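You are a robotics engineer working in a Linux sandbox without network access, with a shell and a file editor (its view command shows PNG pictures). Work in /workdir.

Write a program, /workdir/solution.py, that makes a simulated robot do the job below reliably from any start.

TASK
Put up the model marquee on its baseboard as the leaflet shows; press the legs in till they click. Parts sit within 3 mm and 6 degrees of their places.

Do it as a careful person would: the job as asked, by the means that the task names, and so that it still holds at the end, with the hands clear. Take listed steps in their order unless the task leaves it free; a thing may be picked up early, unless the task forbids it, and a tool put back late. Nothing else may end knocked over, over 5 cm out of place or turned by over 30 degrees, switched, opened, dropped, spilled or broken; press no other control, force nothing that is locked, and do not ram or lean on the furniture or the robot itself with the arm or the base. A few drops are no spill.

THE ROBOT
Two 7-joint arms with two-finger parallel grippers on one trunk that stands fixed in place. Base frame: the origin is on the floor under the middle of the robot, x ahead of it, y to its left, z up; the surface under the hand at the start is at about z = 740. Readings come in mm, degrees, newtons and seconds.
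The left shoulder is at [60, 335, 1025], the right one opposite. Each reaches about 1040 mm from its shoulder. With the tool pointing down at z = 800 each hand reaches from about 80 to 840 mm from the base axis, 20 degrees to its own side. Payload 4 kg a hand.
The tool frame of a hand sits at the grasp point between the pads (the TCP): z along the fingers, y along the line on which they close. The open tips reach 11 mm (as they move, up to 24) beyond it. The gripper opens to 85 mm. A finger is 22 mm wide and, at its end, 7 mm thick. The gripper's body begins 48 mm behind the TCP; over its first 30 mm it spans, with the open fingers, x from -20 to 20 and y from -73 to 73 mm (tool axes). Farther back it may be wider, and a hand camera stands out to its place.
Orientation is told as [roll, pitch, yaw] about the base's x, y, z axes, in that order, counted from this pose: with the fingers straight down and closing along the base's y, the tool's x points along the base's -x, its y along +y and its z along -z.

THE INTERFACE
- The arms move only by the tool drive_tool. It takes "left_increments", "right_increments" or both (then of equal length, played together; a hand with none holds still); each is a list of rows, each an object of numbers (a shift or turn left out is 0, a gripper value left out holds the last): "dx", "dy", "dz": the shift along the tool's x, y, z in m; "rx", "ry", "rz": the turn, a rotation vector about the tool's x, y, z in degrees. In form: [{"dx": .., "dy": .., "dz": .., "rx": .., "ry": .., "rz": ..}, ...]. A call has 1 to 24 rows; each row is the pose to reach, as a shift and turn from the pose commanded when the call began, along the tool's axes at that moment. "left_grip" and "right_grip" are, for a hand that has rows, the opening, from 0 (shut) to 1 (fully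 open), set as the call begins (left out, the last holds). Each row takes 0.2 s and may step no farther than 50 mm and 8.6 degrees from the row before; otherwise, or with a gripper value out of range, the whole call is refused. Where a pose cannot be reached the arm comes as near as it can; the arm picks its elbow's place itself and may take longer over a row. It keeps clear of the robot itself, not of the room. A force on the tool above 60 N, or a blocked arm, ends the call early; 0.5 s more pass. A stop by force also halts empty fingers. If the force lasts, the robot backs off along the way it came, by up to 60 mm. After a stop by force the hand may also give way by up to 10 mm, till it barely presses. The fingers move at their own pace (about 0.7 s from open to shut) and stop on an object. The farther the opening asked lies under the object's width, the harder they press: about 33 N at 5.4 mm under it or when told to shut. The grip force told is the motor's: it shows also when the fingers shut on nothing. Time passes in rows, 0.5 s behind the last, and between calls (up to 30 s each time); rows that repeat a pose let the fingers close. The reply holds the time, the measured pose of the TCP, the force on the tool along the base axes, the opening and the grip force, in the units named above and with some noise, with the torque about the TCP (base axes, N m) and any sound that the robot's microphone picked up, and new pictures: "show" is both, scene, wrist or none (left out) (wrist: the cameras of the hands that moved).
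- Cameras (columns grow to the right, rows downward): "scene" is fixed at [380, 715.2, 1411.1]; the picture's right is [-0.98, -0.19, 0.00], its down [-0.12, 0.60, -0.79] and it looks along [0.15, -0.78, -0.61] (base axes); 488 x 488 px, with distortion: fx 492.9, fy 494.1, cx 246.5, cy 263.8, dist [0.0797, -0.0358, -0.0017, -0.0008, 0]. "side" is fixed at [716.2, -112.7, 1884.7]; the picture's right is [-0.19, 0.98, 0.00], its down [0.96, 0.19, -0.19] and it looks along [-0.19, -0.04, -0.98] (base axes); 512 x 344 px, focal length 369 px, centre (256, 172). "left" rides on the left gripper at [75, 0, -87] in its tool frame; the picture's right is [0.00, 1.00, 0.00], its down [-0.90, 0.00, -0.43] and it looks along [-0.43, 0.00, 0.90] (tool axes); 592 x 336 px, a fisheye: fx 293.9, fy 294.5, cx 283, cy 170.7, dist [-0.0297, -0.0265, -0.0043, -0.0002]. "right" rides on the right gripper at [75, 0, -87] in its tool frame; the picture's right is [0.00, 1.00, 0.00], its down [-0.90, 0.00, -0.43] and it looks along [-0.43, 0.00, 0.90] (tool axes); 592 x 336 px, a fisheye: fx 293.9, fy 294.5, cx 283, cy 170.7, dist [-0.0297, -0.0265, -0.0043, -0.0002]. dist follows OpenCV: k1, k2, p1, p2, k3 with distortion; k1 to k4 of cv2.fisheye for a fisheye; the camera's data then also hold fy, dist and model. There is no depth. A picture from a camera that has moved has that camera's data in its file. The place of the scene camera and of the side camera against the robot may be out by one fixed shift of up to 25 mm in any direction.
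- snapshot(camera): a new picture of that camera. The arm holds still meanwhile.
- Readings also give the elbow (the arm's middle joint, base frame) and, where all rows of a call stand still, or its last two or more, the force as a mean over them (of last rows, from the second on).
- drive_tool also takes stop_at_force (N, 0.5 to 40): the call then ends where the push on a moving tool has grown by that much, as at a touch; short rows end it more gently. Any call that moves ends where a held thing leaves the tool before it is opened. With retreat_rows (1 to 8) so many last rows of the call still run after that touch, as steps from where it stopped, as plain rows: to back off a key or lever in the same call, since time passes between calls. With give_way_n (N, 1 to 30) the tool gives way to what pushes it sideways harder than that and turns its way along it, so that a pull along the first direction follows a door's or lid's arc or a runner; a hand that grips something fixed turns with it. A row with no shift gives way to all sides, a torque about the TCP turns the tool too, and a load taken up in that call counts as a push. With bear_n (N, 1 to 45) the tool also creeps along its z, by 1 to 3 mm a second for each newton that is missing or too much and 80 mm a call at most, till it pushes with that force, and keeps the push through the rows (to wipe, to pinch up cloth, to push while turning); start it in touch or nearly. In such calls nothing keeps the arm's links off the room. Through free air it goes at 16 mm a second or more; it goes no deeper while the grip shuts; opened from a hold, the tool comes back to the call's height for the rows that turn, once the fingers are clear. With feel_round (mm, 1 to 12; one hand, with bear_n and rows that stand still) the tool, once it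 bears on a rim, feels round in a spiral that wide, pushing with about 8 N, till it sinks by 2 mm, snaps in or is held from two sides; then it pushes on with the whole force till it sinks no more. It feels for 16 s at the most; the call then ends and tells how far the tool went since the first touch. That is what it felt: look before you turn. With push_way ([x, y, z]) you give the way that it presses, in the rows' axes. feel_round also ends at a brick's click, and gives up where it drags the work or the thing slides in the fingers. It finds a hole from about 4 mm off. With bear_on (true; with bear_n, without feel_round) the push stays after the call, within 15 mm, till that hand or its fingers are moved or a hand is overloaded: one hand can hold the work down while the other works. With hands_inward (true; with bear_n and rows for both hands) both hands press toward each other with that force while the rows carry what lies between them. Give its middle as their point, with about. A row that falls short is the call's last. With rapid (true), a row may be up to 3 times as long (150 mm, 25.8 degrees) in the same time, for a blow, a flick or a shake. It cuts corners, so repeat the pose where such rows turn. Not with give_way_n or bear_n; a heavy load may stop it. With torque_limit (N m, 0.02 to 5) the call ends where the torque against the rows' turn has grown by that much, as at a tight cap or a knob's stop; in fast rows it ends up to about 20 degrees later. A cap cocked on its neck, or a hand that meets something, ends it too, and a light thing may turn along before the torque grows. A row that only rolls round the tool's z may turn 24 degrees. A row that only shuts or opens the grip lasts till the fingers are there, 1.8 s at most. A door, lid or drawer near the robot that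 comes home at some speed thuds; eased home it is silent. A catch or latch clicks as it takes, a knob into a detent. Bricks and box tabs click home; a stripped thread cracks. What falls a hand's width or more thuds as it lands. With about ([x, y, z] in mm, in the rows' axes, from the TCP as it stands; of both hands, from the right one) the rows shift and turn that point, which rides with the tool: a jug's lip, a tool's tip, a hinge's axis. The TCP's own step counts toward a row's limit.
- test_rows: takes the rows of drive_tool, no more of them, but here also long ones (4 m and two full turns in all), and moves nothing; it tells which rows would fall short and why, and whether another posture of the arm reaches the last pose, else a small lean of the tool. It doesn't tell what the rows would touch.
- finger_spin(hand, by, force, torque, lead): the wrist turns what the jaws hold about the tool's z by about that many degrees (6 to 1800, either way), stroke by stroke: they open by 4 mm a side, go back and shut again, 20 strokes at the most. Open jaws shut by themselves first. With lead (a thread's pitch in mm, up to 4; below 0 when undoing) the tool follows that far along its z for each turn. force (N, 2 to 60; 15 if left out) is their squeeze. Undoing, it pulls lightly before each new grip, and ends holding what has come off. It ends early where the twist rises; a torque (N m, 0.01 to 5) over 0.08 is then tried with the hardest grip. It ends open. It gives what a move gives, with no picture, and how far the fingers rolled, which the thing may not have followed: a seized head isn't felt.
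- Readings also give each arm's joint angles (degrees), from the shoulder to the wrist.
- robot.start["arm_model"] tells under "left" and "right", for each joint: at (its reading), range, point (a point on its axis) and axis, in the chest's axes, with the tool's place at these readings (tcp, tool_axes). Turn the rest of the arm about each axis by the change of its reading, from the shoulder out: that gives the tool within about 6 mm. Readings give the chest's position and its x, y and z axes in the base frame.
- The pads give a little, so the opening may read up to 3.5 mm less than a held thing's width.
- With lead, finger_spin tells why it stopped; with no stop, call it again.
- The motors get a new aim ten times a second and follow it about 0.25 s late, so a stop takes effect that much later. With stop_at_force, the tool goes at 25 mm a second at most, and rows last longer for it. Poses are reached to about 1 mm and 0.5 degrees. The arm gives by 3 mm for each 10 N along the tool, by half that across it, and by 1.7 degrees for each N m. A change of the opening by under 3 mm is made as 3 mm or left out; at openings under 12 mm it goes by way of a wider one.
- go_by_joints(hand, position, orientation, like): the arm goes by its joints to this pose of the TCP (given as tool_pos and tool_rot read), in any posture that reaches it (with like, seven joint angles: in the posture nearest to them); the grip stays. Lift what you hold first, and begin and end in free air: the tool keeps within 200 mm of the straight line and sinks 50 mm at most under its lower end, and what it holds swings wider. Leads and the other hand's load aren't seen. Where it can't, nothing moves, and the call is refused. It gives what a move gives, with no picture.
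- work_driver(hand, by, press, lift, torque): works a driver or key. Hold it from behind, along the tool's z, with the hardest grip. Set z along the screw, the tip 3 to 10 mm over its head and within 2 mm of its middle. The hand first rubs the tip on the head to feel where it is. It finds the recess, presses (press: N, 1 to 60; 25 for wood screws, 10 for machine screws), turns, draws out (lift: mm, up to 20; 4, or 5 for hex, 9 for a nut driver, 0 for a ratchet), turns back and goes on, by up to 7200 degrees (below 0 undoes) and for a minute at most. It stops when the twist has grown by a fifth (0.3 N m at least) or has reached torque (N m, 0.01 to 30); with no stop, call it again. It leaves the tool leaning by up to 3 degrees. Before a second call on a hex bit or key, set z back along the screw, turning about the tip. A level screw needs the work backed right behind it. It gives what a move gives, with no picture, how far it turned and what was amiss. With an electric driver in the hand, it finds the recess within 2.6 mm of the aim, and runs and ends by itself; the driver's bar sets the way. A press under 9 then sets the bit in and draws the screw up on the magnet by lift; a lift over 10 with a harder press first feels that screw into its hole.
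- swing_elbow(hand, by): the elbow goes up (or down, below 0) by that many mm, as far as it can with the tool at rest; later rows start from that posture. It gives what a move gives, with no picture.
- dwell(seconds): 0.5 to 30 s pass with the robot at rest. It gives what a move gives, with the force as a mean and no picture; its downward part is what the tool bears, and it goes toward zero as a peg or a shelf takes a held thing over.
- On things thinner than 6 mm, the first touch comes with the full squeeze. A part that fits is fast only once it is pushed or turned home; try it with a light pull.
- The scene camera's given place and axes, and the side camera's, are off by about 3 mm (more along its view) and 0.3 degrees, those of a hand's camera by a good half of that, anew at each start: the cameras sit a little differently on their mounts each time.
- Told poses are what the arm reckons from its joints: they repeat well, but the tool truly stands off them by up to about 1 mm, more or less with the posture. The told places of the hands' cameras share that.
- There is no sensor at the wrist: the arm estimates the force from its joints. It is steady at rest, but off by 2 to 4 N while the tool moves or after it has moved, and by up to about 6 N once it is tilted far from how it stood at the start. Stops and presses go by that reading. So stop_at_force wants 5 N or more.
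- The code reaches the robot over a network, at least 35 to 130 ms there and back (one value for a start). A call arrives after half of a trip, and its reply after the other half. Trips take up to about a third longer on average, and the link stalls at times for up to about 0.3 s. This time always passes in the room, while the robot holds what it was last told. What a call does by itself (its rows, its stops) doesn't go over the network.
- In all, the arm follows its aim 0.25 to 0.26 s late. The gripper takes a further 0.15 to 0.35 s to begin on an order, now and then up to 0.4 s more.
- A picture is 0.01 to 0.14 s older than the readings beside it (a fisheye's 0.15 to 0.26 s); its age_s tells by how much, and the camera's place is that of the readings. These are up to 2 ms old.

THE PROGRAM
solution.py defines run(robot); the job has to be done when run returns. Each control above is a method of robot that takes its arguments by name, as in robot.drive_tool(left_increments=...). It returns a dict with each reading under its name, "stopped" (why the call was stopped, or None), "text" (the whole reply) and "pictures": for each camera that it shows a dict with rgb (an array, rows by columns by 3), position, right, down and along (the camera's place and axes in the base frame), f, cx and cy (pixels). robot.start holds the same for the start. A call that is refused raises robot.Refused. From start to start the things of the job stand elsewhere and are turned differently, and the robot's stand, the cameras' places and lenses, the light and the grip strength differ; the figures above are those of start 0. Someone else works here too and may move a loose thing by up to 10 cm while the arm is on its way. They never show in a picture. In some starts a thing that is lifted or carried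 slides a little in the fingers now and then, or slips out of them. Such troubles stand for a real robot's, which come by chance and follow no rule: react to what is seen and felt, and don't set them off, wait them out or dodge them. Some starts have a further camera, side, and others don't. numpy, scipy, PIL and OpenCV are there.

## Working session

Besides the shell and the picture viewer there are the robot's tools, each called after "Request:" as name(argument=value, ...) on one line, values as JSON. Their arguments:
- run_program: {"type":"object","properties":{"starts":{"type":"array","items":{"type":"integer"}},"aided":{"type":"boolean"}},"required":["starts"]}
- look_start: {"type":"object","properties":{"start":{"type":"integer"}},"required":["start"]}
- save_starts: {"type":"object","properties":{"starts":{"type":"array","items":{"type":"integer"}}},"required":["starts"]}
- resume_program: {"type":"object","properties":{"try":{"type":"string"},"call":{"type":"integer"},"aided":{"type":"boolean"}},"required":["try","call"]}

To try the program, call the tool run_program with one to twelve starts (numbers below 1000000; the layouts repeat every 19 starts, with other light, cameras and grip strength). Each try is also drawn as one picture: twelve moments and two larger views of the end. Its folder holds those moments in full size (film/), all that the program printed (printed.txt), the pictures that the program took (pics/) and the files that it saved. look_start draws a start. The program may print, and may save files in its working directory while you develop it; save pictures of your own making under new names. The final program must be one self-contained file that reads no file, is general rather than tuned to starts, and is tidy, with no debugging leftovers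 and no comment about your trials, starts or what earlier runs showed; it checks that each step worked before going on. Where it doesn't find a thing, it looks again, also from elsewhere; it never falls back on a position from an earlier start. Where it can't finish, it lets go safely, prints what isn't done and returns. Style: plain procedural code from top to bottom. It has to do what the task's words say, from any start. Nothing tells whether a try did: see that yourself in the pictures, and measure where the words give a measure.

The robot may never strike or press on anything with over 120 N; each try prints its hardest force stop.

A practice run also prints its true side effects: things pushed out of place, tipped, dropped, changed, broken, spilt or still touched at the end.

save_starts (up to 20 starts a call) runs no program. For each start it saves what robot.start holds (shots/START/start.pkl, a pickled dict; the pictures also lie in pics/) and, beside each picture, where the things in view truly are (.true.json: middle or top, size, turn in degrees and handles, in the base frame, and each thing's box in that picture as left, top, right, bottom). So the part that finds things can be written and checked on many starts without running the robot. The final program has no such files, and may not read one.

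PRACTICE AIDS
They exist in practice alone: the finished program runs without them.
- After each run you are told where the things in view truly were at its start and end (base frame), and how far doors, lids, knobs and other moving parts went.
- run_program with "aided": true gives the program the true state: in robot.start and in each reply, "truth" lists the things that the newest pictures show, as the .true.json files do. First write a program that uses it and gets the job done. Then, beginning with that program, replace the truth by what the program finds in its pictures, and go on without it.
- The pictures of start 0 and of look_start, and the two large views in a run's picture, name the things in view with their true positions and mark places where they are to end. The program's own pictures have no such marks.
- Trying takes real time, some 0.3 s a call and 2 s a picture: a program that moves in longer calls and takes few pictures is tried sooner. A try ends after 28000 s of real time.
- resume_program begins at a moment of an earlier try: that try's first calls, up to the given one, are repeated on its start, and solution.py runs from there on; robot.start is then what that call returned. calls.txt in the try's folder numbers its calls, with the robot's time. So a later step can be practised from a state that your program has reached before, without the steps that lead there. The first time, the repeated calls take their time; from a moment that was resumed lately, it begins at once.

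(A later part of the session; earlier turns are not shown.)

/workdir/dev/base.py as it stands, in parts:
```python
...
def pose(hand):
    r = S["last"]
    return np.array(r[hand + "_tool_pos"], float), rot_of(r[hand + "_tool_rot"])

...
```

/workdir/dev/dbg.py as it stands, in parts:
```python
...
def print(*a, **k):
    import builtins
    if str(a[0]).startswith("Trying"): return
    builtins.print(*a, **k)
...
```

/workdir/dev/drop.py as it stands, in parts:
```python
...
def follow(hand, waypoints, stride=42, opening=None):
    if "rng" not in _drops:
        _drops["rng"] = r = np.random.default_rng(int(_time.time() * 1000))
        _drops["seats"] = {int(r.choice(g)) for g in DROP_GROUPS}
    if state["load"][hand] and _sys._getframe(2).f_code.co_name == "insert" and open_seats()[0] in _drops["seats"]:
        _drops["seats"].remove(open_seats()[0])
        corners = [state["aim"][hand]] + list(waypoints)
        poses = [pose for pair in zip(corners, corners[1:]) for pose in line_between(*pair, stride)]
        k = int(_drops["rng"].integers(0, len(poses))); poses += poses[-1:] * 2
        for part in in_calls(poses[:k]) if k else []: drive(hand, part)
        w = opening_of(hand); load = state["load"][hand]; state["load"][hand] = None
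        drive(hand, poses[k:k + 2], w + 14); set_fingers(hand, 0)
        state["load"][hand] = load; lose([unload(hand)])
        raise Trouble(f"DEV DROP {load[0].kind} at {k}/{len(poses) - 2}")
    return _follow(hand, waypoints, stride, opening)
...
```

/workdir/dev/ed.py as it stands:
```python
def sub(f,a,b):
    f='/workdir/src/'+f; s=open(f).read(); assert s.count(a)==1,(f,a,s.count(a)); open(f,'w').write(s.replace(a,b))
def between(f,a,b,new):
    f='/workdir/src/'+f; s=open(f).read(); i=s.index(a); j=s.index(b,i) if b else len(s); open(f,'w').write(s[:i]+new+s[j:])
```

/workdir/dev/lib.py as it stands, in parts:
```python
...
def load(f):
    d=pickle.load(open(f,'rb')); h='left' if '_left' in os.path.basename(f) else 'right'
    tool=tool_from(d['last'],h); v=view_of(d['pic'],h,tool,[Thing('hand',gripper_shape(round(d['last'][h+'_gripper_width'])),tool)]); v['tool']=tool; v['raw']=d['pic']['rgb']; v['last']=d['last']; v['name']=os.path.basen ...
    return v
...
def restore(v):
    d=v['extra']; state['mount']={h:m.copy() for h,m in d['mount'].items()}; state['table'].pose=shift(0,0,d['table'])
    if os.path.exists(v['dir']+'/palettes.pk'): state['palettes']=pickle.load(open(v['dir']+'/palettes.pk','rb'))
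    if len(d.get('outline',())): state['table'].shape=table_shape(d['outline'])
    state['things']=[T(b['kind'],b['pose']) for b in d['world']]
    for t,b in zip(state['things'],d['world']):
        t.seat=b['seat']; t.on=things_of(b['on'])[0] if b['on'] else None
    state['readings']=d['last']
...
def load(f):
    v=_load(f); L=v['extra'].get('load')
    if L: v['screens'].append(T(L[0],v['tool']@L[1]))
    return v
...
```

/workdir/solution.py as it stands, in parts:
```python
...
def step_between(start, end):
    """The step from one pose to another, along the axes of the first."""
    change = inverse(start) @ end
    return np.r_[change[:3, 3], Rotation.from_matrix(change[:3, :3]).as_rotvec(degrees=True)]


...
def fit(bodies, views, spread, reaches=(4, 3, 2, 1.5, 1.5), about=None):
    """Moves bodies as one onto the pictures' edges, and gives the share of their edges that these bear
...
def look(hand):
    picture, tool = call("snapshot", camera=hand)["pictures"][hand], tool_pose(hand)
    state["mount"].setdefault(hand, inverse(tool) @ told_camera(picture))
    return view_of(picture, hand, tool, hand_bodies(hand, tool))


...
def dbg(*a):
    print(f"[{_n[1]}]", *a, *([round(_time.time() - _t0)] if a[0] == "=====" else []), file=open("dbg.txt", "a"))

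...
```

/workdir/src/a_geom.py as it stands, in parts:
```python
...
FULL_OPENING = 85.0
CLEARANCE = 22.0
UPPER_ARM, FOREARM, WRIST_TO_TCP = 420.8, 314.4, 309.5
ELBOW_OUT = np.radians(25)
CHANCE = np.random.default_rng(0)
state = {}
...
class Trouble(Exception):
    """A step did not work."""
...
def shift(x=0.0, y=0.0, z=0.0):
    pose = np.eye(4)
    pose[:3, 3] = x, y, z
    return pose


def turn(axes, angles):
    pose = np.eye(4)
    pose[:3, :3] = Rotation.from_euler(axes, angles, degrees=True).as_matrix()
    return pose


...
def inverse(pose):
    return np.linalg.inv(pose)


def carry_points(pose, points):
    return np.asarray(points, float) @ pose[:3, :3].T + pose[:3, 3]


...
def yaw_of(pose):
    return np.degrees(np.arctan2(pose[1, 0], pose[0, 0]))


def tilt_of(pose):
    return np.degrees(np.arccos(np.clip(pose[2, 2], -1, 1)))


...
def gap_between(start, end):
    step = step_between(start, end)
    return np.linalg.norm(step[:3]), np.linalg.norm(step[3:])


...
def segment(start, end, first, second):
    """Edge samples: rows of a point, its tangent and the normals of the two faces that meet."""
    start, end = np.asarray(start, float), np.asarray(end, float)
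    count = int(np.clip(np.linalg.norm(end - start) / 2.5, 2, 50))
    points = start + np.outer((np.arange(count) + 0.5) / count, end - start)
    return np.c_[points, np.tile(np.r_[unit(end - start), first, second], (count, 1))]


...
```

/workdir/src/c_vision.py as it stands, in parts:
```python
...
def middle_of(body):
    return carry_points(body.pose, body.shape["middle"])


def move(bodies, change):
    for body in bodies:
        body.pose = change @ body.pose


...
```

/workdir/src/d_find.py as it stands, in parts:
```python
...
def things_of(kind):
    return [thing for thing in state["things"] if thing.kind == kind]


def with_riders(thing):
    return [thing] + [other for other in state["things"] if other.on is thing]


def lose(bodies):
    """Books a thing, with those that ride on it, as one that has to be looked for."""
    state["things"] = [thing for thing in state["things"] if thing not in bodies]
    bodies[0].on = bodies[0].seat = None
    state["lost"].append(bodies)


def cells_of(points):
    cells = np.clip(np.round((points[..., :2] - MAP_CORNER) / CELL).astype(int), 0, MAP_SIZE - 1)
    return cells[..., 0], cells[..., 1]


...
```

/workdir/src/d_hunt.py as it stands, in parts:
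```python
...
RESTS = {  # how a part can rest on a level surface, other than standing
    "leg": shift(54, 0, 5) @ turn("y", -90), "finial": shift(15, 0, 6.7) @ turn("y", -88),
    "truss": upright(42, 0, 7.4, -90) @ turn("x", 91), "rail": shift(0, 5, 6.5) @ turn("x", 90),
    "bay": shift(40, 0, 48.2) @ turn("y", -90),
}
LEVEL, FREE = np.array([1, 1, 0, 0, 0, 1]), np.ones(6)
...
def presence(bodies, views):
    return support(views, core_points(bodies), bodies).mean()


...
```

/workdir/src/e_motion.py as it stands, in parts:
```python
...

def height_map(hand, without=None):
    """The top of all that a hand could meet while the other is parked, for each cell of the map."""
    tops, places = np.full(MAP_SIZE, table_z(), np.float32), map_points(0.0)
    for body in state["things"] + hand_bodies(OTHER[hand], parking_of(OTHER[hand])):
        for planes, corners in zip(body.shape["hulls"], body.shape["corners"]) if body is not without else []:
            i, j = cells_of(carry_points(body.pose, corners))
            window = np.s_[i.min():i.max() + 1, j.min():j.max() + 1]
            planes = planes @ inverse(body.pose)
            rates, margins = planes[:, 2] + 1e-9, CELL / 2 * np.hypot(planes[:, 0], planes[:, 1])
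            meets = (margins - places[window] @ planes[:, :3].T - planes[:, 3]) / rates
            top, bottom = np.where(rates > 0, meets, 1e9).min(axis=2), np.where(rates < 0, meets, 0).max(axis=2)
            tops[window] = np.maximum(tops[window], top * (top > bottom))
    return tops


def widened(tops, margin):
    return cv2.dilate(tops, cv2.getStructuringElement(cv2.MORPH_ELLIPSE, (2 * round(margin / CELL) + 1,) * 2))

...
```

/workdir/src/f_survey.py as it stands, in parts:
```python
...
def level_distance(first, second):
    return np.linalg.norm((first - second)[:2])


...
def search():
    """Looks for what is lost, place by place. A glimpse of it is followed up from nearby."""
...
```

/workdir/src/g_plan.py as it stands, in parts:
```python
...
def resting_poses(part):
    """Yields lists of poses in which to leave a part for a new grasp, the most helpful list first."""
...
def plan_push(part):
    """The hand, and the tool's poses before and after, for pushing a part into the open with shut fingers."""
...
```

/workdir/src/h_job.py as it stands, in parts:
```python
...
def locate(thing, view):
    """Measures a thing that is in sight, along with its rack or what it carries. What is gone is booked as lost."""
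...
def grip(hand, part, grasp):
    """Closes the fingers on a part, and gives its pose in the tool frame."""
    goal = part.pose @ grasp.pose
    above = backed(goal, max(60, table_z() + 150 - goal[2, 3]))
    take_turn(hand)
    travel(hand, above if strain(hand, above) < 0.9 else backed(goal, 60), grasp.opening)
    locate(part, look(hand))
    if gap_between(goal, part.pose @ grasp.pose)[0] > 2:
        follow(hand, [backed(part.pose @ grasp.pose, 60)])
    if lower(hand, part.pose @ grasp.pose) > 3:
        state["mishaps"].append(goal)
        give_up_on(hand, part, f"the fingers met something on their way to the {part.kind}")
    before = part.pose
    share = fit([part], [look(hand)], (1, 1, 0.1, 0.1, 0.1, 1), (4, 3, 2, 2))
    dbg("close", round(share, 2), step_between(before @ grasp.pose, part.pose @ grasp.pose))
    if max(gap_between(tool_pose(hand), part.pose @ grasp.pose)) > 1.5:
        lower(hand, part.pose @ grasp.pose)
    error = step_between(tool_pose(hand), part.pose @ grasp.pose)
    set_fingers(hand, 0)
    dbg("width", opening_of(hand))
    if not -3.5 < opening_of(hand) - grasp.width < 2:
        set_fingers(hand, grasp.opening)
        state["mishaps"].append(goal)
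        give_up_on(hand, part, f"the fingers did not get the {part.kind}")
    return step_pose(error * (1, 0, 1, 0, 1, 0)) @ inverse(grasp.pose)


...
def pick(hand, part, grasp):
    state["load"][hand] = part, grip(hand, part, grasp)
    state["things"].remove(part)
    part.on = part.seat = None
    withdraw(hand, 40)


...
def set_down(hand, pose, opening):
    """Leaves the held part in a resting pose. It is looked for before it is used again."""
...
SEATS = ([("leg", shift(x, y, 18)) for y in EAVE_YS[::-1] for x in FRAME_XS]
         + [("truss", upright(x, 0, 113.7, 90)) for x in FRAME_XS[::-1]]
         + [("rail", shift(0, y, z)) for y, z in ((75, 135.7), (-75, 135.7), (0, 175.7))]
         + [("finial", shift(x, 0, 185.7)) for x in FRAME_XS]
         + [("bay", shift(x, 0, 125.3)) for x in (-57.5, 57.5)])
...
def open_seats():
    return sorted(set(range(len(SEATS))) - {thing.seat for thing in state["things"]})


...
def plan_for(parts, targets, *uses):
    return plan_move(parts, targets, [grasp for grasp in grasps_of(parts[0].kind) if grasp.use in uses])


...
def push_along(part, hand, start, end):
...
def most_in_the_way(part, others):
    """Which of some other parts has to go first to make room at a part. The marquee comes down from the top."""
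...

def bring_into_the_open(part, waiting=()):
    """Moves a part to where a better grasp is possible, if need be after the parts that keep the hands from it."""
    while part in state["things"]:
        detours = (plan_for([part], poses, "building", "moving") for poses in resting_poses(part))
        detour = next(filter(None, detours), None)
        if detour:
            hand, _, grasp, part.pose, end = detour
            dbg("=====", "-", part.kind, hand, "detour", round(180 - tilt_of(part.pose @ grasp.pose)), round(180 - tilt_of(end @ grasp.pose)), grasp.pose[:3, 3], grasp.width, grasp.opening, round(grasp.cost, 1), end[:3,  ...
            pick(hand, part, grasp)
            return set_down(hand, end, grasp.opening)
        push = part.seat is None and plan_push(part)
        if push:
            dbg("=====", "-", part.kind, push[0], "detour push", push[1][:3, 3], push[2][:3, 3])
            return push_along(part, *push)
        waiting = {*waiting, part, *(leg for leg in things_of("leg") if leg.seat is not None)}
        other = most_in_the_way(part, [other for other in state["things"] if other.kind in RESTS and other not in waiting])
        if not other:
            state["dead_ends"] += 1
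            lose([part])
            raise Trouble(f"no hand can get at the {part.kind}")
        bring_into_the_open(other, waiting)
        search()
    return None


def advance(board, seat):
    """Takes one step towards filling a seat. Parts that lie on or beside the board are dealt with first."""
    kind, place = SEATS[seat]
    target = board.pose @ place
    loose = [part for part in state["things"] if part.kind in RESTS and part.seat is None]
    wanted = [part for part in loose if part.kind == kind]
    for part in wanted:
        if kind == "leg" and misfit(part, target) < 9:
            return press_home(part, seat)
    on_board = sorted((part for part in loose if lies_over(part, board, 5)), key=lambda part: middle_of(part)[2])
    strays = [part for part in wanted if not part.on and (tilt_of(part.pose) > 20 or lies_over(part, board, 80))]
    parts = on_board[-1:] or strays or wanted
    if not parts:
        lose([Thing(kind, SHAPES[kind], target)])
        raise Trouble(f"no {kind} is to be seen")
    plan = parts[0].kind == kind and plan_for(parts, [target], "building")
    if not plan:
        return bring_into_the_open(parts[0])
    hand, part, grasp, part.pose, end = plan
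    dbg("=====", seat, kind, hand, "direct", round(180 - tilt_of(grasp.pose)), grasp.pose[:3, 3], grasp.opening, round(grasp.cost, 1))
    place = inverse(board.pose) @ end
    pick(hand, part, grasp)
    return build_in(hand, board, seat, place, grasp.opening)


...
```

Request:
resume_program(try="012_start45", call=138, aided=true)

```text
start 45: the program crashed; ended at 779 s after 120 calls; force stops 0; side effects: none; picture: runs/014_start45/film.png
truly, at the start (base frame, mm): model baseboard middle [548.0, -25.0, 757.0], turned -87.0 degrees; roof truss middle [529.0, 309.0, 792.0], turned -87.0 degrees; roof truss middle [531.0, 254.0, 792.0], turned -87.0 degrees; roof truss middle [534.0, 200.0, 792.0], turned -87.0 degrees; roof rail middle [334.0, -56.0, 760.0], turned -94.0 degrees; roof rail middle [367.0, -59.0, 760.0], turned -94.0 degrees; roof rail middle [400.0, -61.0, 760.0], turned -94.0 degrees; ball finial middle [363.0, -363.0, 755.0], turned -14.0 degrees; ball finial middle [347.0, -235.0, 755.0], turned 102.0 degrees; ball finial middle [333.0, -435.0, 755.0], turned -140.0 degrees; striped roof bay middle [564.0, -277.0, 780.0], turned 82.0 degrees; striped roof bay middle [658.0, -460.0, 780.0], turned -82.0 degrees; marquee leg middle [362.0, 222.0, 800.0], turned -89.0 degrees; marquee leg middle [363.0, 172.0, 800.0], turned -89.0 degrees; marquee leg middle [364.0, 122.0, 800.0], turned -89.0 degrees; marquee leg middle [312.0, 221.0, 800.0], turned -89.0 degrees
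truly, at the end (base frame, mm): model baseboard middle [548.0, -25.0, 757.0], turned -87.0 degrees; roof truss middle [529.0, 309.0, 792.0], turned -87.0 degrees; roof truss middle [531.0, 254.0, 792.0], turned -87.0 degrees; roof truss middle [534.0, 200.0, 792.0], turned -87.0 degrees; roof rail middle [334.0, -56.0, 760.0], turned -94.0 degrees; roof rail middle [367.0, -59.0, 760.0], turned -94.0 degrees; roof rail middle [400.0, -61.0, 760.0], turned -94.0 degrees; ball finial middle [363.0, -363.0, 755.0], turned -14.0 degrees; ball finial middle [347.0, -235.0, 755.0], turned 102.0 degrees; ball finial middle [333.0, -435.0, 755.0], turned -140.0 degrees; striped roof bay middle [564.0, -277.0, 780.0], turned 82.0 degrees; striped roof bay middle [658.0, -460.0, 780.0], turned -82.0 degrees; marquee leg middle [479.0, -144.0, 812.0], turned -103.0 degrees; marquee leg middle [629.0, -136.0, 812.0], turned -132.0 degrees; marquee leg middle [618.0, 93.0, 812.0], turned -57.0 degrees; marquee leg middle [468.0, 86.0, 812.0], turned -102.0 degrees
legs done
```

```bash
cd /workdir; cat runs/014_start45/dbg.txt | cut -c1-200 | head -40; grep -n "push_along" runs/014_start45/log.txt | head -12 | cut -c1-330
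```

```text
[12] hunt leg 0.22 [746.57  59.51 747.76] [-0.03  1.    0.03] [746.04  53.12 784.62]
[12] ===== - leg left detour push [739.78 142.3  768.85] [727.39  75.44 768.85] 101
[25] hunt leg 0.23 [745.47  55.31 747.9 ] [-0.03  1.    0.03] [746.57  59.51 788.24]
[25] ===== - leg left detour push [734.01 134.29 768.88] [725.14  66.87 768.88] 205
[39] hunt leg 0.21 [746.43  43.87 747.5 ] [ 0.03 -1.   -0.03] [745.47  55.31 784.91]
[39] ===== - leg left detour push [738.69 129.1  768.52] [729.81  61.68 768.52] 312
[58] hunt leg 0.21 [739.49   3.69 744.3 ] [-0.02  1.    0.  ] [746.43  43.87 790.07]
[58] ===== - leg left detour push [735.35  75.94 768.38] [712.65  11.84 768.38] 449
[72] hunt leg 0.22 [741.08 -10.75 748.39] [-0.07  1.    0.02] [739.49   3.69 781.75]
[72] ===== - leg left detour push [732.04  62.5  768.38] [717.5   27.4  768.38] 555
[88] hunt leg 0.17 [740.41 -13.93 743.98] [-0.09  1.   -0.  ] [741.08 -10.75 782.97]
[88] ===== - leg right detour push [735.81  49.82 768.38] [719.94 -16.31 768.38] 672
[102] hunt leg 0.18 [720.93 -50.84 743.53] [-0.31  0.95  0.01] [740.41 -13.93 782.85]
[102] ===== 5 leg left direct 30 [-17.43   0.    96.19] 27 3.9 716
[106] locate leg 0.21 0.97 0.97 [ 0.35  2.48  0.46  1.05 -0.01 -0.01]
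[109] close 0.38 [-0.09 -0.15 -0.15  0.33 -0.02 -0.2 ]
[110] width 9.5
[113] locate board 0.4 0.76 0.83 [-0.27 -0.89 -0.64 -0.11 -0.02 -0.04]
[113] loadA 0.5 0.58 [ 2.38 -1.11 -0.3 ] 9.5
[113] loadB 0.58 0.58 [ 1.4  -0.9  -0.86] 9.5
[115] short 3.4 [1.2 0.2 5. ] None
[116] pressed 18 -2.6 [-3.1  3.3 20.1] True
[120] locate board 0.42 0.81 0.83 [-0.17  0.07  0.11 -0.02 -0.03  0.03]
10:14 t=370.5 lower<push_along l n=13 [739.6, 142.5, 769.1] [0.1, 24.9, 119.9] F=[-1.4, -0.8, 0.7] w=0.0 J=[-14  71 -52  65  40  45  31] 
11:15 t=373.9 lower<push_along l n=14 [727.2, 75.0, 768.9] [0.1, 24.8, 120.0] F=[-0.2, -0.7, -0.6] w=0.0 J=[ -7  70 -50  65  40  43  25] 
19:27 t=429.9 lower<push_along l n=13 [733.8, 134.2, 768.4] [0.2, 25.1, 150.0] F=[-0.2, -1.8, 0.8] w=0.0 J=[ -5  62 -36  77  47  30 -16] 
20:28 t=433.3 lower<push_along l n=14 [725.1, 67.2, 768.5] [0.1, 25.0, 150.1] F=[0.9, 0.3, -1.0] w=0.0 J=[  3  62 -34  74  48  31 -22] 
31:43 t=501.6 lower<push_along l n=13 [738.9, 129.1, 768.1] [-0.1, -24.8, -59.8] F=[-0.5, -2.5, -0.5] w=0.0 J=[  -3   63  -24   65    3   39 -128] 
32:44 t=505.0 lower<push_along l n=14 [730.0, 62.3, 768.8] [0.0, -24.8, -59.8] F=[1.6, 2.4, 0.9] w=0.0 J=[   5   63  -21   64    2   38 -133] 
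44:60 t=574.5 lower<push_along l n=13 [734.3, 75.7, 768.1] [0.1, 25.2, -179.8] F=[-0.4, -1.3, -0.9] w=0.0 J=[ 24  58  -3  71  26  30 -45] 
45:61 t=577.9 lower<push_along l n=14 [712.4, 11.7, 767.9] [0.0, 25.2, -179.8] F=[0.0, -1.6, -1.3] w=0.0 J=[ 31  59  -1  68  25  33 -50] 
55:75 t=641.9 lower<push_along l n=13 [731.6, 62.1, 768.4] [0.0, -25.1, -0.1] F=[-1.3, -1.6, 2.5] w=0.0 J=[  6  68 -46  69  76  51 110] 
56:76 t=644.1 lower<push_along l n=8 [717.0, 27.7, 768.0] [0.1, -25.1, -0.1] F=[0.6, 0.0, -0.8] w=0.0 J=[ 10  68 -47  68  76  53 106] 
66:90 t=707.9 lower<push_along r n=13 [735.8, 50.2, 768.8] [0.0, 25.1, -119.9] F=[-0.1, 0.1, 1.2] w=0.0 J=[ 11  72 -37  50  26  45  26] 
67:91 t=711.3 lower<push_along r n=14 [720.3, -16.6, 768.5] [0.0, 25.1, -119.9] F=[1.1, 1.8, 1.0] w=0.0 J=[  2  68 -39  62  28  39  27] 
```

```bash
cd /workdir/dev; python3 - <<'E'
from ed import *
sub('h_job.py','''    before = part.pose
    share = fit([part], [look(hand)], (1, 1, 0.1, 0.1, 0.1, 1), (4, 3, 2, 2))
    dbg("close", round(share, 2), step_between(before @ grasp.pose, part.pose @ grasp.pose))
''','''    before = part.pose  # dbg
    fit([part], [look(hand)], (1, 1, 0.1, 0.1, 0.1, 1), (4, 3, 2, 2))
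    dbg("close", step_between(before @ grasp.pose, part.pose @ grasp.pose))
''')
E
sed -i 's/drive(hand, poses\[k:k + 2\], w + 14); set_fingers(hand, 0)/drive(hand, poses[k:k + 2] + poses[k + 1:k + 2] * 4, w + 14); set_fingers(hand, 0)/' drop.py
cat > final.sh <<'E'
cd /workdir; cat src/*.py | grep -v -E '^\s*dbg\(|# dbg$' > solution.py; python3 -c "import solution"
E
cd ..; bash dev/final.sh; awk 'length>120 {print FILENAME":"FNR": "$0}' solution.py; python3 -m pyflakes solution.py 2>&1 | head; python3 -m pycodestyle --max-line-length=120 solution.py 2>&1 | head; wc solution.py
```

```text
solution.py:243:         edges += [segment((-11.5, y, -24), (-11.5, y, 8), face, face), segment((11.5, y, -24), (11.5, y, 2), face, face),
solution.py:851:             finds.append(((presence(bodies, views) - 0.45) * (share * (0.8 if freedom is FREE else 1)) ** 0.5, first.pose))
solution.py:1417:               if all(np.mean(tops[cells_of(points + share * push)] > points[:, 2] + 4) < 0.03 for share in (0.3, 0.6, 1))]
solution.py:1711:         other = most_in_the_way(part, [other for other in state["things"] if other.kind in RESTS and other not in waiting])
python3.13: No module named pyflakes
python3.13: No module named pycodestyle
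 1799 10512 83795 solution.py
```

```bash
cd /workdir; ls runs | tr '\n' ' '; grep -h -c "" /dev/null; for f in runs/0*/dbg.txt; do grep -H "TROUBLE" $f | grep -v "DEV DROP" | cut -c6-110; done | awk -F'[][]' '{print $1 $3}' | sort | uniq -c | sort -k2 | head -60
```

```text
002_start7 003_start5 004_start0 004_start1 004_start10 004_start11 004_start13 004_start16 004_start18 004_start3 004_start4 004_start5 004_start6 004_start8 007_start2 007_start5 007_start7 008_start0 008_start1 008_start10 008_start11 008_start12 008_start13 008_start16 008_start18 008_start3 008_start4 008_start6 008_start9 009_start11 009_start19 009_start21 009_start27 010_start11 010_start19 010_start21 010_start22 010_start23 010_start24 010_start25 010_start27 011_start30 011_start31 011_start32 011_start33 011_start34 011_start35 011_start36 011_start37 012_start38 012_start39 012_start40 012_start41 012_start42 012_start43 012_start44 012_start45 012_start46 012_start47 013_start45 014_start45 0
      1 009_start11/dbg.txt: TROUBLE no leg is found within reach
      1 009_start11/dbg.txt: TROUBLE the left hand did not get where it was sent (it fell short)
     12 009_start11/dbg.txt: TROUBLE the right hand did not get where it was sent (it fell short)
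      1 009_start11/dbg.txt: TROUBLE the right hand did not get where it was sent (stopped in row 3 (right h
      1 009_start19/dbg.txt: TROUBLE the left hand did not get where it was sent (it fell short)
      1 009_start19/dbg.txt: TROUBLE the leg is not where it was
     13 009_start19/dbg.txt: TROUBLE the right hand did not get where it was sent (it fell short)
      4 009_start21/dbg.txt: TROUBLE no leg is found within reach
      7 009_start21/dbg.txt: TROUBLE the left hand did not get where it was sent (it fell short)
     17 009_start27/dbg.txt: TROUBLE no leg is found within reach
      1 009_start27/dbg.txt: TROUBLE the leg slipped out of the fingers
      1 009_start27/dbg.txt: TROUBLE the right hand did not get where it was sent (it fell short)
      3 010_start19/dbg.txt: TROUBLE the bay slipped out of the fingers
      1 010_start19/dbg.txt: TROUBLE the right hand did not get where it was sent (it fell short)
      1 010_start23/dbg.txt: TROUBLE the bay is not where it was
      1 010_start24/dbg.txt: TROUBLE the rail slipped out of the fingers
      2 011_start30/dbg.txt: TROUBLE no finial is found within reach
      2 011_start31/dbg.txt: TROUBLE no leg is found within reach
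      2 011_start32/dbg.txt: TROUBLE no truss is found within reach
      1 011_start32/dbg.txt: TROUBLE the fingers did not get the leg
      2 011_start33/dbg.txt: TROUBLE no leg is found within reach
      1 011_start34/dbg.txt: TROUBLE no finial is found within reach
      1 011_start34/dbg.txt: TROUBLE the rail slipped out of the fingers
      1 011_start35/dbg.txt: TROUBLE no leg is found within reach
      1 011_start35/dbg.txt: TROUBLE no rail is found within reach
      2 011_start36/dbg.txt: TROUBLE no rail is found within reach
      2 011_start37/dbg.txt: TROUBLE no truss is found within reach
      1 011_start37/dbg.txt: TROUBLE the left hand did not get where it was sent (it fell short)
      1 012_start38/dbg.txt: TROUBLE the fingers met something on their way to the rail
      1 012_start40/dbg.txt: TROUBLE the fingers did not get the finial
      1 012_start41/dbg.txt: TROUBLE the finial is not where it was
      1 012_start43/dbg.txt: TROUBLE the fingers did not get the finial
      2 012_start44/dbg.txt: TROUBLE no truss is to be seen
      2 012_start45/dbg.txt: TROUBLE no hand can get at the leg
      1 012_start47/dbg.txt: TROUBLE the fingers did not get the bay
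```

```bash
cd /workdir/dev; cat > m1.py <<'E'
from lib import *
import lib
lib.dbg=lambda *a: None
rng=np.random.default_rng(int(sys.argv[1]))
F=sorted(glob.glob('/workdir/runs/010_*/s*insert*.pkl'))+sorted(glob.glob('/workdir/runs/010_*/s*grip*.pkl'))[::2]
R=collections.defaultdict(list); t0=time.time()
for f in rng.choice(F,70,replace=False):
    v=load(f)
    for k in range(4):
        restore(v); state['lost']=[]
        if 'insert' in f: b,=things_of('board')
        else:
            p=min((t for t in state['things'] if t.kind in RESTS),key=lambda t:level_distance(middle_of(t),v['tool'][:3,3])); b=p
        base=b.on or b; true=base.pose; a=rng.uniform(0,6.3); r=rng.uniform(10,100)*(k>0)
        move(with_riders(base),shift(r*np.cos(a),r*np.sin(a)))
        try: locate(b,v); res='ok' if gap_between(true,base.pose)[0]<3.5 else 'WRONG'
        except Trouble: res='lost'
        R[base.kind,k>0].append(res)
for k in sorted(R): print(k,collections.Counter(R[k]))
print(time.time()-t0)
E
OMP_NUM_THREADS=1 python3 m1.py 0 & OMP_NUM_THREADS=1 python3 m1.py 1; wait
```

```text
('bay', False) Counter({'ok': 5, 'lost': 1})
('bay', True) Counter({'lost': 17, 'WRONG': 1})
('board', False) Counter({'ok': 35})
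('board', True) Counter({'lost': 96, 'WRONG': 7, 'ok': 2})
('finial', False) Counter({'ok': 4})
('finial', True) Counter({'lost': 11, 'WRONG': 1})
('leg rack', False) Counter({'ok': 10})
('leg rack', True) Counter({'lost': 29, 'WRONG': 1})
('rail rack', False) Counter({'ok': 8})
('rail rack', True) Counter({'lost': 24})
('truss rack', False) Counter({'ok': 7})
('truss rack', True) Counter({'lost': 20, 'ok': 1})
38.70319080352783
('bay', False) Counter({'ok': 4})
('bay', True) Counter({'lost': 8, 'WRONG': 3, 'ok': 1})
('board', False) Counter({'ok': 40})
('board', True) Counter({'lost': 115, 'WRONG': 3, 'ok': 2})
('finial', False) Counter({'ok': 8})
('finial', True) Counter({'lost': 22, 'WRONG': 2})
('leg rack', False) Counter({'ok': 12})
('leg rack', True) Counter({'lost': 34, 'WRONG': 2})
('rail rack', False) Counter({'ok': 2})
('rail rack', True) Counter({'lost': 6})
('truss rack', False) Counter({'ok': 4})
('truss rack', True) Counter({'lost': 11, 'WRONG': 1})
39.30883979797363
```

```bash
cd /workdir/dev; python3 - <<'E'
from ed import *
sub('e_motion.py','''            tops[window] = np.maximum(tops[window], top * (top > bottom))
    return tops
''','''            tops[window] = np.maximum(tops[window], top * (top > bottom))
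    for points in (skin_points(bodies) for bodies in state["lost"] if len(bodies) > 1):
        window = window_of(np.vstack([points - MOVED_BY, points + MOVED_BY]))
        tops[window] = np.maximum(tops[window], points[:, 2].max())
    return tops
''')
sub('e_motion.py','''            i, j = cells_of(carry_points(body.pose, corners))
            window = np.s_[i.min():i.max() + 1, j.min():j.max() + 1]
            planes = planes @ inverse(body.pose)
''','''            window, planes = window_of(carry_points(body.pose, corners)), planes @ inverse(body.pose)
''')
sub('e_motion.py','''def height_map(hand, without=None):
    """The top of all that a hand could meet while the other is parked, for each cell of the map."""
''','''def window_of(points):
    i, j = cells_of(points)
    return np.s_[i.min():i.max() + 1, j.min():j.max() + 1]


def height_map(hand, without=None):
    """The top of all that a hand could meet while the other is parked, for each cell of the map.
    A laden rack or board that has been moved may be anywhere near where it was."""
''')
sub('a_geom.py','CLEARANCE = 22.0\n','CLEARANCE = 22.0\nMOVED_BY = 100.0\n')
sub('b_shapes.py','''        edges += [segment((-11.5, y, -24), (-11.5, y, 8), face, face), segment((11.5, y, -24), (11.5, y, 2), face, face),
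''','''        edges += [segment((-11.5, y, -24), (-11.5, y, 8), face, face),
                  segment((11.5, y, -24), (11.5, y, 2), face, face),
''')
sub('d_hunt.py','''            finds.append(((presence(bodies, views) - 0.45) * (share * (0.8 if freedom is FREE else 1)) ** 0.5, first.pose))
''','''            trust = np.sqrt(share * (0.8 if freedom is FREE else 1))
            finds.append((trust * (presence(bodies, views) - 0.45), first.pose))
''')
sub('g_plan.py','''              if all(np.mean(tops[cells_of(points + share * push)] > points[:, 2] + 4) < 0.03 for share in (0.3, 0.6, 1))]
''','''              if all(np.mean(tops[cells_of(points + share * push)] > points[:, 2] + 4) < 0.03
                     for share in (0.3, 0.6, 1))]
''')
between('h_job.py','def bring_into_the_open','def advance','''def bring_into_the_open(part, waiting=()):
    """Moves a part to where a better grasp is possible, if need be after the parts that keep the hands from it."""
    for _ in SEATS:
        detours = (plan_for([part], poses, "building", "moving") for poses in resting_poses(part))
        detour = next(filter(None, detours), None)
        if detour:
            hand, _, grasp, part.pose, end = detour
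            dbg("=====", "-", part.kind, hand, "detour", round(180 - tilt_of(part.pose @ grasp.pose)), round(180 - tilt_of(end @ grasp.pose)), grasp.pose[:3, 3], grasp.width, grasp.opening, round(grasp.cost, 1), end[:3, 2:].T.ravel())
            pick(hand, part, grasp)
            set_down(hand, end, grasp.opening)
            return
        push = part.seat is None and plan_push(part)
        if push:
            dbg("=====", "-", part.kind, push[0], "detour push", push[1][:3, 3], push[2][:3, 3])
            push_along(part, *push)
            return
        waiting = {*waiting, part, *(leg for leg in things_of("leg") if leg.seat is not None)}
        movable = [thing for thing in state["things"] if thing.kind in RESTS and thing not in waiting]
        other = most_in_the_way(part, movable)
        if not other:
            break
        bring_into_the_open(other, waiting)
        search()
        if part not in state["things"]:
            return
    state["dead_ends"] += 1
    lose([part])
    raise Trouble(f"no hand can get at the {part.kind}")


''')
E
cat > fake.py <<'E'

# ---- dev: pretend that the board and the racks were moved
_locate = locate; _fake = {}
def locate(thing, view):
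    if "rng" not in _fake:
        _fake["rng"] = r = np.random.default_rng(int(_time.time() * 1000))
        _fake["todo"] = {("insert", int(r.integers(0, 9))), ("insert", int(r.integers(9, 17))), ("grip", int(r.integers(0, 6))), ("grip", int(r.integers(6, 9))), ("grip", int(r.integers(9, 12)))}
    key = (_sys._getframe(1).f_code.co_name, open_seats()[0])
    if key in _fake["todo"]:
        _fake["todo"].remove(key); r = _fake["rng"]; a = r.uniform(0, 6.3); d = r.uniform(40, 100); base = thing.on or thing
        dbg("FAKE", base.kind, base.pose[:3, 3], yaw_of(base.pose))
        move(with_riders(base), shift(d * np.cos(a), d * np.sin(a)) @ base.pose @ turn("z", r.uniform(-20, 20)) @ inverse(base.pose))
    return _locate(thing, view)
_LIMIT[0] = 3000
E
cd ..; bash dev/build.sh dev/fake.py
```

```text
(no output)
```

Request:
run_program(starts=[48,49,50,51,52,53], aided=true)

```text
start 48: the program ran to its end; ended at 582 s after 226 calls; force stops 0; side effects: none; picture: runs/015_start48/film.png
truly, at the start (base frame, mm): model baseboard middle [625.0, -45.0, 757.0], turned 98.0 degrees; roof truss middle [627.0, 296.0, 792.0], turned -79.0 degrees; roof truss middle [637.0, 242.0, 792.0], turned -79.0 degrees; roof truss middle [647.0, 188.0, 792.0], turned -79.0 degrees; roof rail middle [381.0, -31.0, 760.0], turned -77.0 degrees; roof rail middle [413.0, -24.0, 760.0], turned -77.0 degrees; roof rail middle [445.0, -17.0, 760.0], turned -77.0 degrees; ball finial middle [408.0, -203.0, 755.0], turned 169.0 degrees; ball finial middle [348.0, -252.0, 755.0], turned -148.0 degrees; ball finial middle [380.0, -491.0, 755.0], turned 35.0 degrees; striped roof bay middle [710.0, -370.0, 780.0], turned 2.0 degrees; striped roof bay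 middle [564.0, -354.0, 780.0], turned 14.0 degrees; marquee leg middle [421.0, 264.0, 800.0], turned -80.0 degrees; marquee leg middle [430.0, 215.0, 800.0], turned -80.0 degrees; marquee leg middle [438.0, 166.0, 800.0], turned -80.0 degrees; marquee leg middle [372.0, 256.0, 800.0], turned -80.0 degrees
truly, at the end (base frame, mm): model baseboard middle [625.0, -45.0, 757.0], turned 98.0 degrees; roof truss middle [627.0, 296.0, 792.0], turned -79.0 degrees; roof truss middle [637.0, 242.0, 792.0], turned -79.0 degrees; roof truss middle [647.0, 188.0, 792.0], turned -79.0 degrees; roof rail middle [381.0, -31.0, 760.0], turned -77.0 degrees; roof rail middle [413.0, -24.0, 760.0], turned -77.0 degrees; roof rail middle [445.0, -17.0, 760.0], turned -77.0 degrees; ball finial middle [408.0, -203.0, 755.0], turned 169.0 degrees; ball finial middle [348.0, -252.0, 755.0], turned -148.0 degrees; ball finial middle [380.0, -491.0, 755.0], turned 35.0 degrees; striped roof bay middle [710.0, -370.0, 780.0], turned 2.0 degrees; striped roof bay middle [564.0, -354.0, 780.0], turned 14.0 degrees; marquee leg middle [422.0, 264.0, 800.0], turned -81.0 degrees; marquee leg middle [430.0, 215.0, 800.0], turned -76.0 degrees; marquee leg middle [439.0, 166.0, 800.0], turned -58.0 degrees; marquee leg middle [372.0, 256.0, 800.0], turned -80.0 degrees
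Not done. Parts not in place: leg x 6, truss x 3, rail x 3, finial x 3, bay x 2

start 49: the program ran to its end; ended at 1972 s after 715 calls; force stops 0; side effects: none; picture: runs/015_start49/film.png
truly, at the start (base frame, mm): model baseboard middle [525.0, -50.0, 757.0], turned -89.0 degrees; roof truss middle [570.0, 283.0, 792.0], turned -112.0 degrees; roof truss middle [549.0, 232.0, 792.0], turned -112.0 degrees; roof truss middle [529.0, 181.0, 792.0], turned -112.0 degrees; roof rail middle [262.0, -64.0, 760.0], turned -93.0 degrees; roof rail middle [295.0, -65.0, 760.0], turned -93.0 degrees; roof rail middle [328.0, -67.0, 760.0], turned -93.0 degrees; ball finial middle [338.0, -269.0, 755.0], turned 3.0 degrees; ball finial middle [380.0, -52.0, 755.0], turned 127.0 degrees; ball finial middle [297.0, -272.0, 755.0], turned -15.0 degrees; striped roof bay middle [465.0, -300.0, 780.0], turned 76.0 degrees; striped roof bay middle [458.0, -549.0, 780.0], turned 143.0 degrees; marquee leg middle [328.0, 232.0, 800.0], turned -93.0 degrees; marquee leg middle [326.0, 182.0, 800.0], turned -93.0 degrees; marquee leg middle [324.0, 132.0, 800.0], turned -93.0 degrees; marquee leg middle [279.0, 234.0, 800.0], turned -93.0 degrees
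truly, at the end (base frame, mm): model baseboard middle [525.0, -50.0, 757.0], turned -89.0 degrees; roof truss middle [570.0, 283.0, 792.0], turned -112.0 degrees; roof truss middle [549.0, 232.0, 792.0], turned -112.0 degrees; roof truss middle [529.0, 181.0, 792.0], turned -112.0 degrees; roof rail middle [262.0, -64.0, 760.0], turned -93.0 degrees; roof rail middle [295.0, -65.0, 760.0], turned -93.0 degrees; roof rail middle [328.0, -67.0, 760.0], turned -93.0 degrees; ball finial middle [338.0, -269.0, 755.0], turned 3.0 degrees; ball finial middle [380.0, -52.0, 755.0], turned 127.0 degrees; ball finial middle [297.0, -272.0, 755.0], turned -15.0 degrees; striped roof bay middle [465.0, -300.0, 780.0], turned 76.0 degrees; striped roof bay middle [458.0, -549.0, 780.0], turned 143.0 degrees; marquee leg middle [452.0, -166.0, 812.0], turned -105.0 degrees; marquee leg middle [600.0, -49.0, 812.0], turned -64.0 degrees; marquee leg middle [599.0, 66.0, 812.0], turned -59.0 degrees; marquee leg middle [450.0, -51.0, 812.0], turned -120.0 degrees
Not done. Parts not in place: truss x 3, rail x 3, finial x 3, bay x 2

start 50: the program ran to its end; ended at 1683 s after 680 calls; force stops 0; side effects: none; picture: runs/015_start50/film.png
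truly, at the start (base frame, mm): model baseboard middle [612.0, -82.0, 757.0], turned -85.0 degrees; roof truss middle [689.0, 258.0, 792.0], turned -101.0 degrees; roof truss middle [679.0, 204.0, 792.0], turned -101.0 degrees; roof truss middle [669.0, 150.0, 792.0], turned -101.0 degrees; roof rail middle [391.0, -87.0, 760.0], turned -91.0 degrees; roof rail middle [424.0, -87.0, 760.0], turned -91.0 degrees; roof rail middle [457.0, -88.0, 760.0], turned -91.0 degrees; ball finial middle [413.0, -371.0, 755.0], turned -28.0 degrees; ball finial middle [396.0, -446.0, 755.0], turned 120.0 degrees; ball finial middle [432.0, -313.0, 755.0], turned 178.0 degrees; striped roof bay middle [658.0, -334.0, 780.0], turned -97.0 degrees; striped roof bay middle [695.0, -535.0, 780.0], turned 34.0 degrees; marquee leg middle [472.0, 257.0, 800.0], turned -91.0 degrees; marquee leg middle [471.0, 207.0, 800.0], turned -91.0 degrees; marquee leg middle [471.0, 157.0, 800.0], turned -91.0 degrees; marquee leg middle [422.0, 258.0, 800.0], turned -91.0 degrees
truly, at the end (base frame, mm): model baseboard middle [612.0, -82.0, 757.0], turned -85.0 degrees; roof truss middle [603.0, 33.0, 895.0], turned 95.0 degrees; roof truss middle [613.0, -82.0, 895.0], turned -85.0 degrees; roof truss middle [622.0, -196.0, 895.0], turned -85.0 degrees; roof rail middle [612.0, -82.0, 920.0], turned 94.0 degrees; roof rail middle [538.0, -88.0, 880.0], turned -85.0 degrees; roof rail middle [687.0, -76.0, 880.0], turned -85.0 degrees; ball finial middle [486.0, -318.0, 755.0], turned -62.0 degrees; ball finial middle [612.0, -81.0, 940.0], turned 162.0 degrees; ball finial middle [603.0, 33.0, 940.0], turned 118.0 degrees; striped roof bay middle [658.0, -334.0, 780.0], turned -97.0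 degrees; striped roof bay middle [695.0, -535.0, 780.0], turned 34.0 degrees; marquee leg middle [547.0, -202.0, 812.0], turned -101.0 degrees; marquee leg middle [538.0, -88.0, 812.0], turned -59.0 degrees; marquee leg middle [687.0, -76.0, 812.0], turned -144.0 degrees; marquee leg middle [678.0, 39.0, 812.0], turned -55.0 degrees
Not done. Parts not in place: finial x 1, bay x 2

start 51: the program ran to its end; ended at 1142 s after 489 calls; force stops 0; side effects: none; picture: runs/015_start51/film.png
truly, at the start (base frame, mm): model baseboard middle [509.0, -103.0, 757.0], turned -91.0 degrees; roof truss middle [592.0, 215.0, 792.0], turned -79.0 degrees; roof truss middle [603.0, 161.0, 792.0], turned -79.0 degrees; roof truss middle [614.0, 107.0, 792.0], turned -79.0 degrees; roof rail middle [272.0, -104.0, 760.0], turned -83.0 degrees; roof rail middle [305.0, -100.0, 760.0], turned -83.0 degrees; roof rail middle [338.0, -96.0, 760.0], turned -83.0 degrees; ball finial middle [331.0, -256.0, 755.0], turned 24.0 degrees; ball finial middle [352.0, -423.0, 755.0], turned -13.0 degrees; ball finial middle [352.0, -339.0, 755.0], turned 88.0 degrees; striped roof bay middle [506.0, -346.0, 780.0], turned -76.0 degrees; striped roof bay middle [473.0, -571.0, 780.0], turned -10.0 degrees; marquee leg middle [323.0, 199.0, 800.0], turned -77.0 degrees; marquee leg middle [334.0, 150.0, 800.0], turned -77.0 degrees; marquee leg middle [346.0, 102.0, 800.0], turned -77.0 degrees; marquee leg middle [274.0, 187.0, 800.0], turned -77.0 degrees
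truly, at the end (base frame, mm): model baseboard middle [509.0, -103.0, 757.0], turned -91.0 degrees; roof truss middle [512.0, 12.0, 895.0], turned -91.0 degrees; roof truss middle [510.0, -103.0, 895.0], turned -91.0 degrees; roof truss middle [508.0, -218.0, 895.0], turned -91.0 degrees; roof rail middle [510.0, -103.0, 920.0], turned -91.0 degrees; roof rail middle [435.0, -102.0, 880.0], turned -91.0 degrees; roof rail middle [585.0, -104.0, 880.0], turned -91.0 degrees; ball finial middle [508.0, -218.0, 940.0], turned -40.0 degrees; ball finial middle [510.0, -103.0, 940.0], turned 1.0 degrees; ball finial middle [512.0, 12.0, 940.0], turned 64.0 degrees; striped roof bay middle [512.0, -45.0, 905.0], turned 89.0 degrees; striped roof bay middle [509.0, -160.0, 905.0], turned 89.0 degrees; marquee leg middle [433.0, -217.0, 812.0], turned -41.0 degrees; marquee leg middle [434.0, -102.0, 812.0], turned -57.0 degrees; marquee leg middle [586.0, 11.0, 812.0], turned -42.0 degrees; marquee leg middle [583.0, -219.0, 812.0], turned -136.0 degrees
The marquee is up.

start 52: the program ran to its end; ended at 1266 s after 516 calls; force stops 0; side effects: none; picture: runs/015_start52/film.png
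truly, at the start (base frame, mm): model baseboard middle [546.0, 4.0, 757.0], turned -79.0 degrees; roof truss middle [555.0, 359.0, 792.0], turned -92.0 degrees; roof truss middle [552.0, 304.0, 792.0], turned -92.0 degrees; roof truss middle [550.0, 249.0, 792.0], turned -92.0 degrees; roof rail middle [300.0, -14.0, 760.0], turned -90.0 degrees; roof rail middle [333.0, -14.0, 760.0], turned -90.0 degrees; roof rail middle [366.0, -14.0, 760.0], turned -90.0 degrees; ball finial middle [343.0, -411.0, 755.0], turned -114.0 degrees; ball finial middle [314.0, -175.0, 755.0], turned 56.0 degrees; ball finial middle [367.0, -169.0, 755.0], turned -26.0 degrees; striped roof bay middle [563.0, -238.0, 780.0], turned -84.0 degrees; striped roof bay middle [534.0, -417.0, 780.0], turned 32.0 degrees; marquee leg middle [417.0, 386.0, 800.0], turned -89.0 degrees; marquee leg middle [417.0, 336.0, 800.0], turned -89.0 degrees; marquee leg middle [418.0, 286.0, 800.0], turned -89.0 degrees; marquee leg middle [367.0, 385.0, 800.0], turned -89.0 degrees
truly, at the end (base frame, mm): model baseboard middle [546.0, 3.0, 757.0], turned -79.0 degrees; roof truss middle [547.0, 3.0, 895.0], turned 101.0 degrees; roof truss middle [524.0, 116.0, 895.0], turned 101.0 degrees; roof truss middle [569.0, -110.0, 895.0], turned -79.0 degrees; roof rail middle [474.0, -12.0, 880.0], turned -79.0 degrees; roof rail middle [547.0, 3.0, 920.0], turned -79.0 degrees; roof rail middle [621.0, 18.0, 880.0], turned 101.0 degrees; ball finial middle [569.0, -109.0, 940.0], turned -149.0 degrees; ball finial middle [547.0, 4.0, 940.0], turned 63.0 degrees; ball finial middle [524.0, 116.0, 940.0], turned 46.0 degrees; striped roof bay middle [536.0, 60.0, 905.0], turned -79.0 degrees; striped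 roof bay middle [559.0, -52.0, 905.0], turned 101.0 degrees; marquee leg middle [597.0, 131.0, 812.0], turned -94.0 degrees; marquee leg middle [450.0, 101.0, 812.0], turned -106.0 degrees; marquee leg middle [620.0, 18.0, 812.0], turned -93.0 degrees; marquee leg middle [472.0, -11.0, 812.0], turned -124.0 degrees
The marquee is up.

start 53: the program crashed; ended at 788 s after 283 calls; force stops 0; side effects: none; picture: runs/015_start53/film.png
truly, at the start (base frame, mm): model baseboard middle [561.0, -35.0, 757.0], turned -96.0 degrees; roof truss middle [589.0, 277.0, 792.0], turned -89.0 degrees; roof truss middle [590.0, 222.0, 792.0], turned -89.0 degrees; roof truss middle [590.0, 167.0, 792.0], turned -89.0 degrees; roof rail middle [335.0, -48.0, 760.0], turned -86.0 degrees; roof rail middle [368.0, -46.0, 760.0], turned -86.0 degrees; roof rail middle [401.0, -43.0, 760.0], turned -86.0 degrees; ball finial middle [382.0, -302.0, 755.0], turned -140.0 degrees; ball finial middle [422.0, -328.0, 755.0], turned -43.0 degrees; ball finial middle [356.0, -512.0, 755.0], turned 46.0 degrees; striped roof bay middle [575.0, -281.0, 780.0], turned -98.0 degrees; striped roof bay middle [553.0, -459.0, 780.0], turned 33.0 degrees; marquee leg middle [368.0, 300.0, 800.0], turned -75.0 degrees; marquee leg middle [381.0, 252.0, 800.0], turned -75.0 degrees; marquee leg middle [393.0, 203.0, 800.0], turned -75.0 degrees; marquee leg middle [320.0, 287.0, 800.0], turned -75.0 degrees
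truly, at the end (base frame, mm): model baseboard middle [561.0, -35.0, 757.0], turned -96.0 degrees; roof truss middle [589.0, 277.0, 792.0], turned -89.0 degrees; roof truss middle [590.0, 222.0, 792.0], turned -89.0 degrees; roof truss middle [590.0, 167.0, 792.0], turned -89.0 degrees; roof rail middle [335.0, -48.0, 760.0], turned -86.0 degrees; roof rail middle [368.0, -46.0, 760.0], turned -86.0 degrees; roof rail middle [401.0, -43.0, 760.0], turned -86.0 degrees; ball finial middle [382.0, -302.0, 755.0], turned -140.0 degrees; ball finial middle [422.0, -328.0, 755.0], turned -43.0 degrees; ball finial middle [356.0, -512.0, 755.0], turned 46.0 degrees; striped roof bay middle [575.0, -281.0, 780.0], turned -98.0 degrees; striped roof bay middle [553.0, -459.0, 780.0], turned 33.0 degrees; marquee leg middle [368.0, 300.0, 800.0], turned -75.0 degrees; marquee leg middle [381.0, 252.0, 800.0], turned -75.0 degrees; marquee leg middle [393.0, 203.0, 800.0], turned -75.0 degrees; marquee leg middle [320.0, 287.0, 800.0], turned -75.0 degrees
dev guard
```

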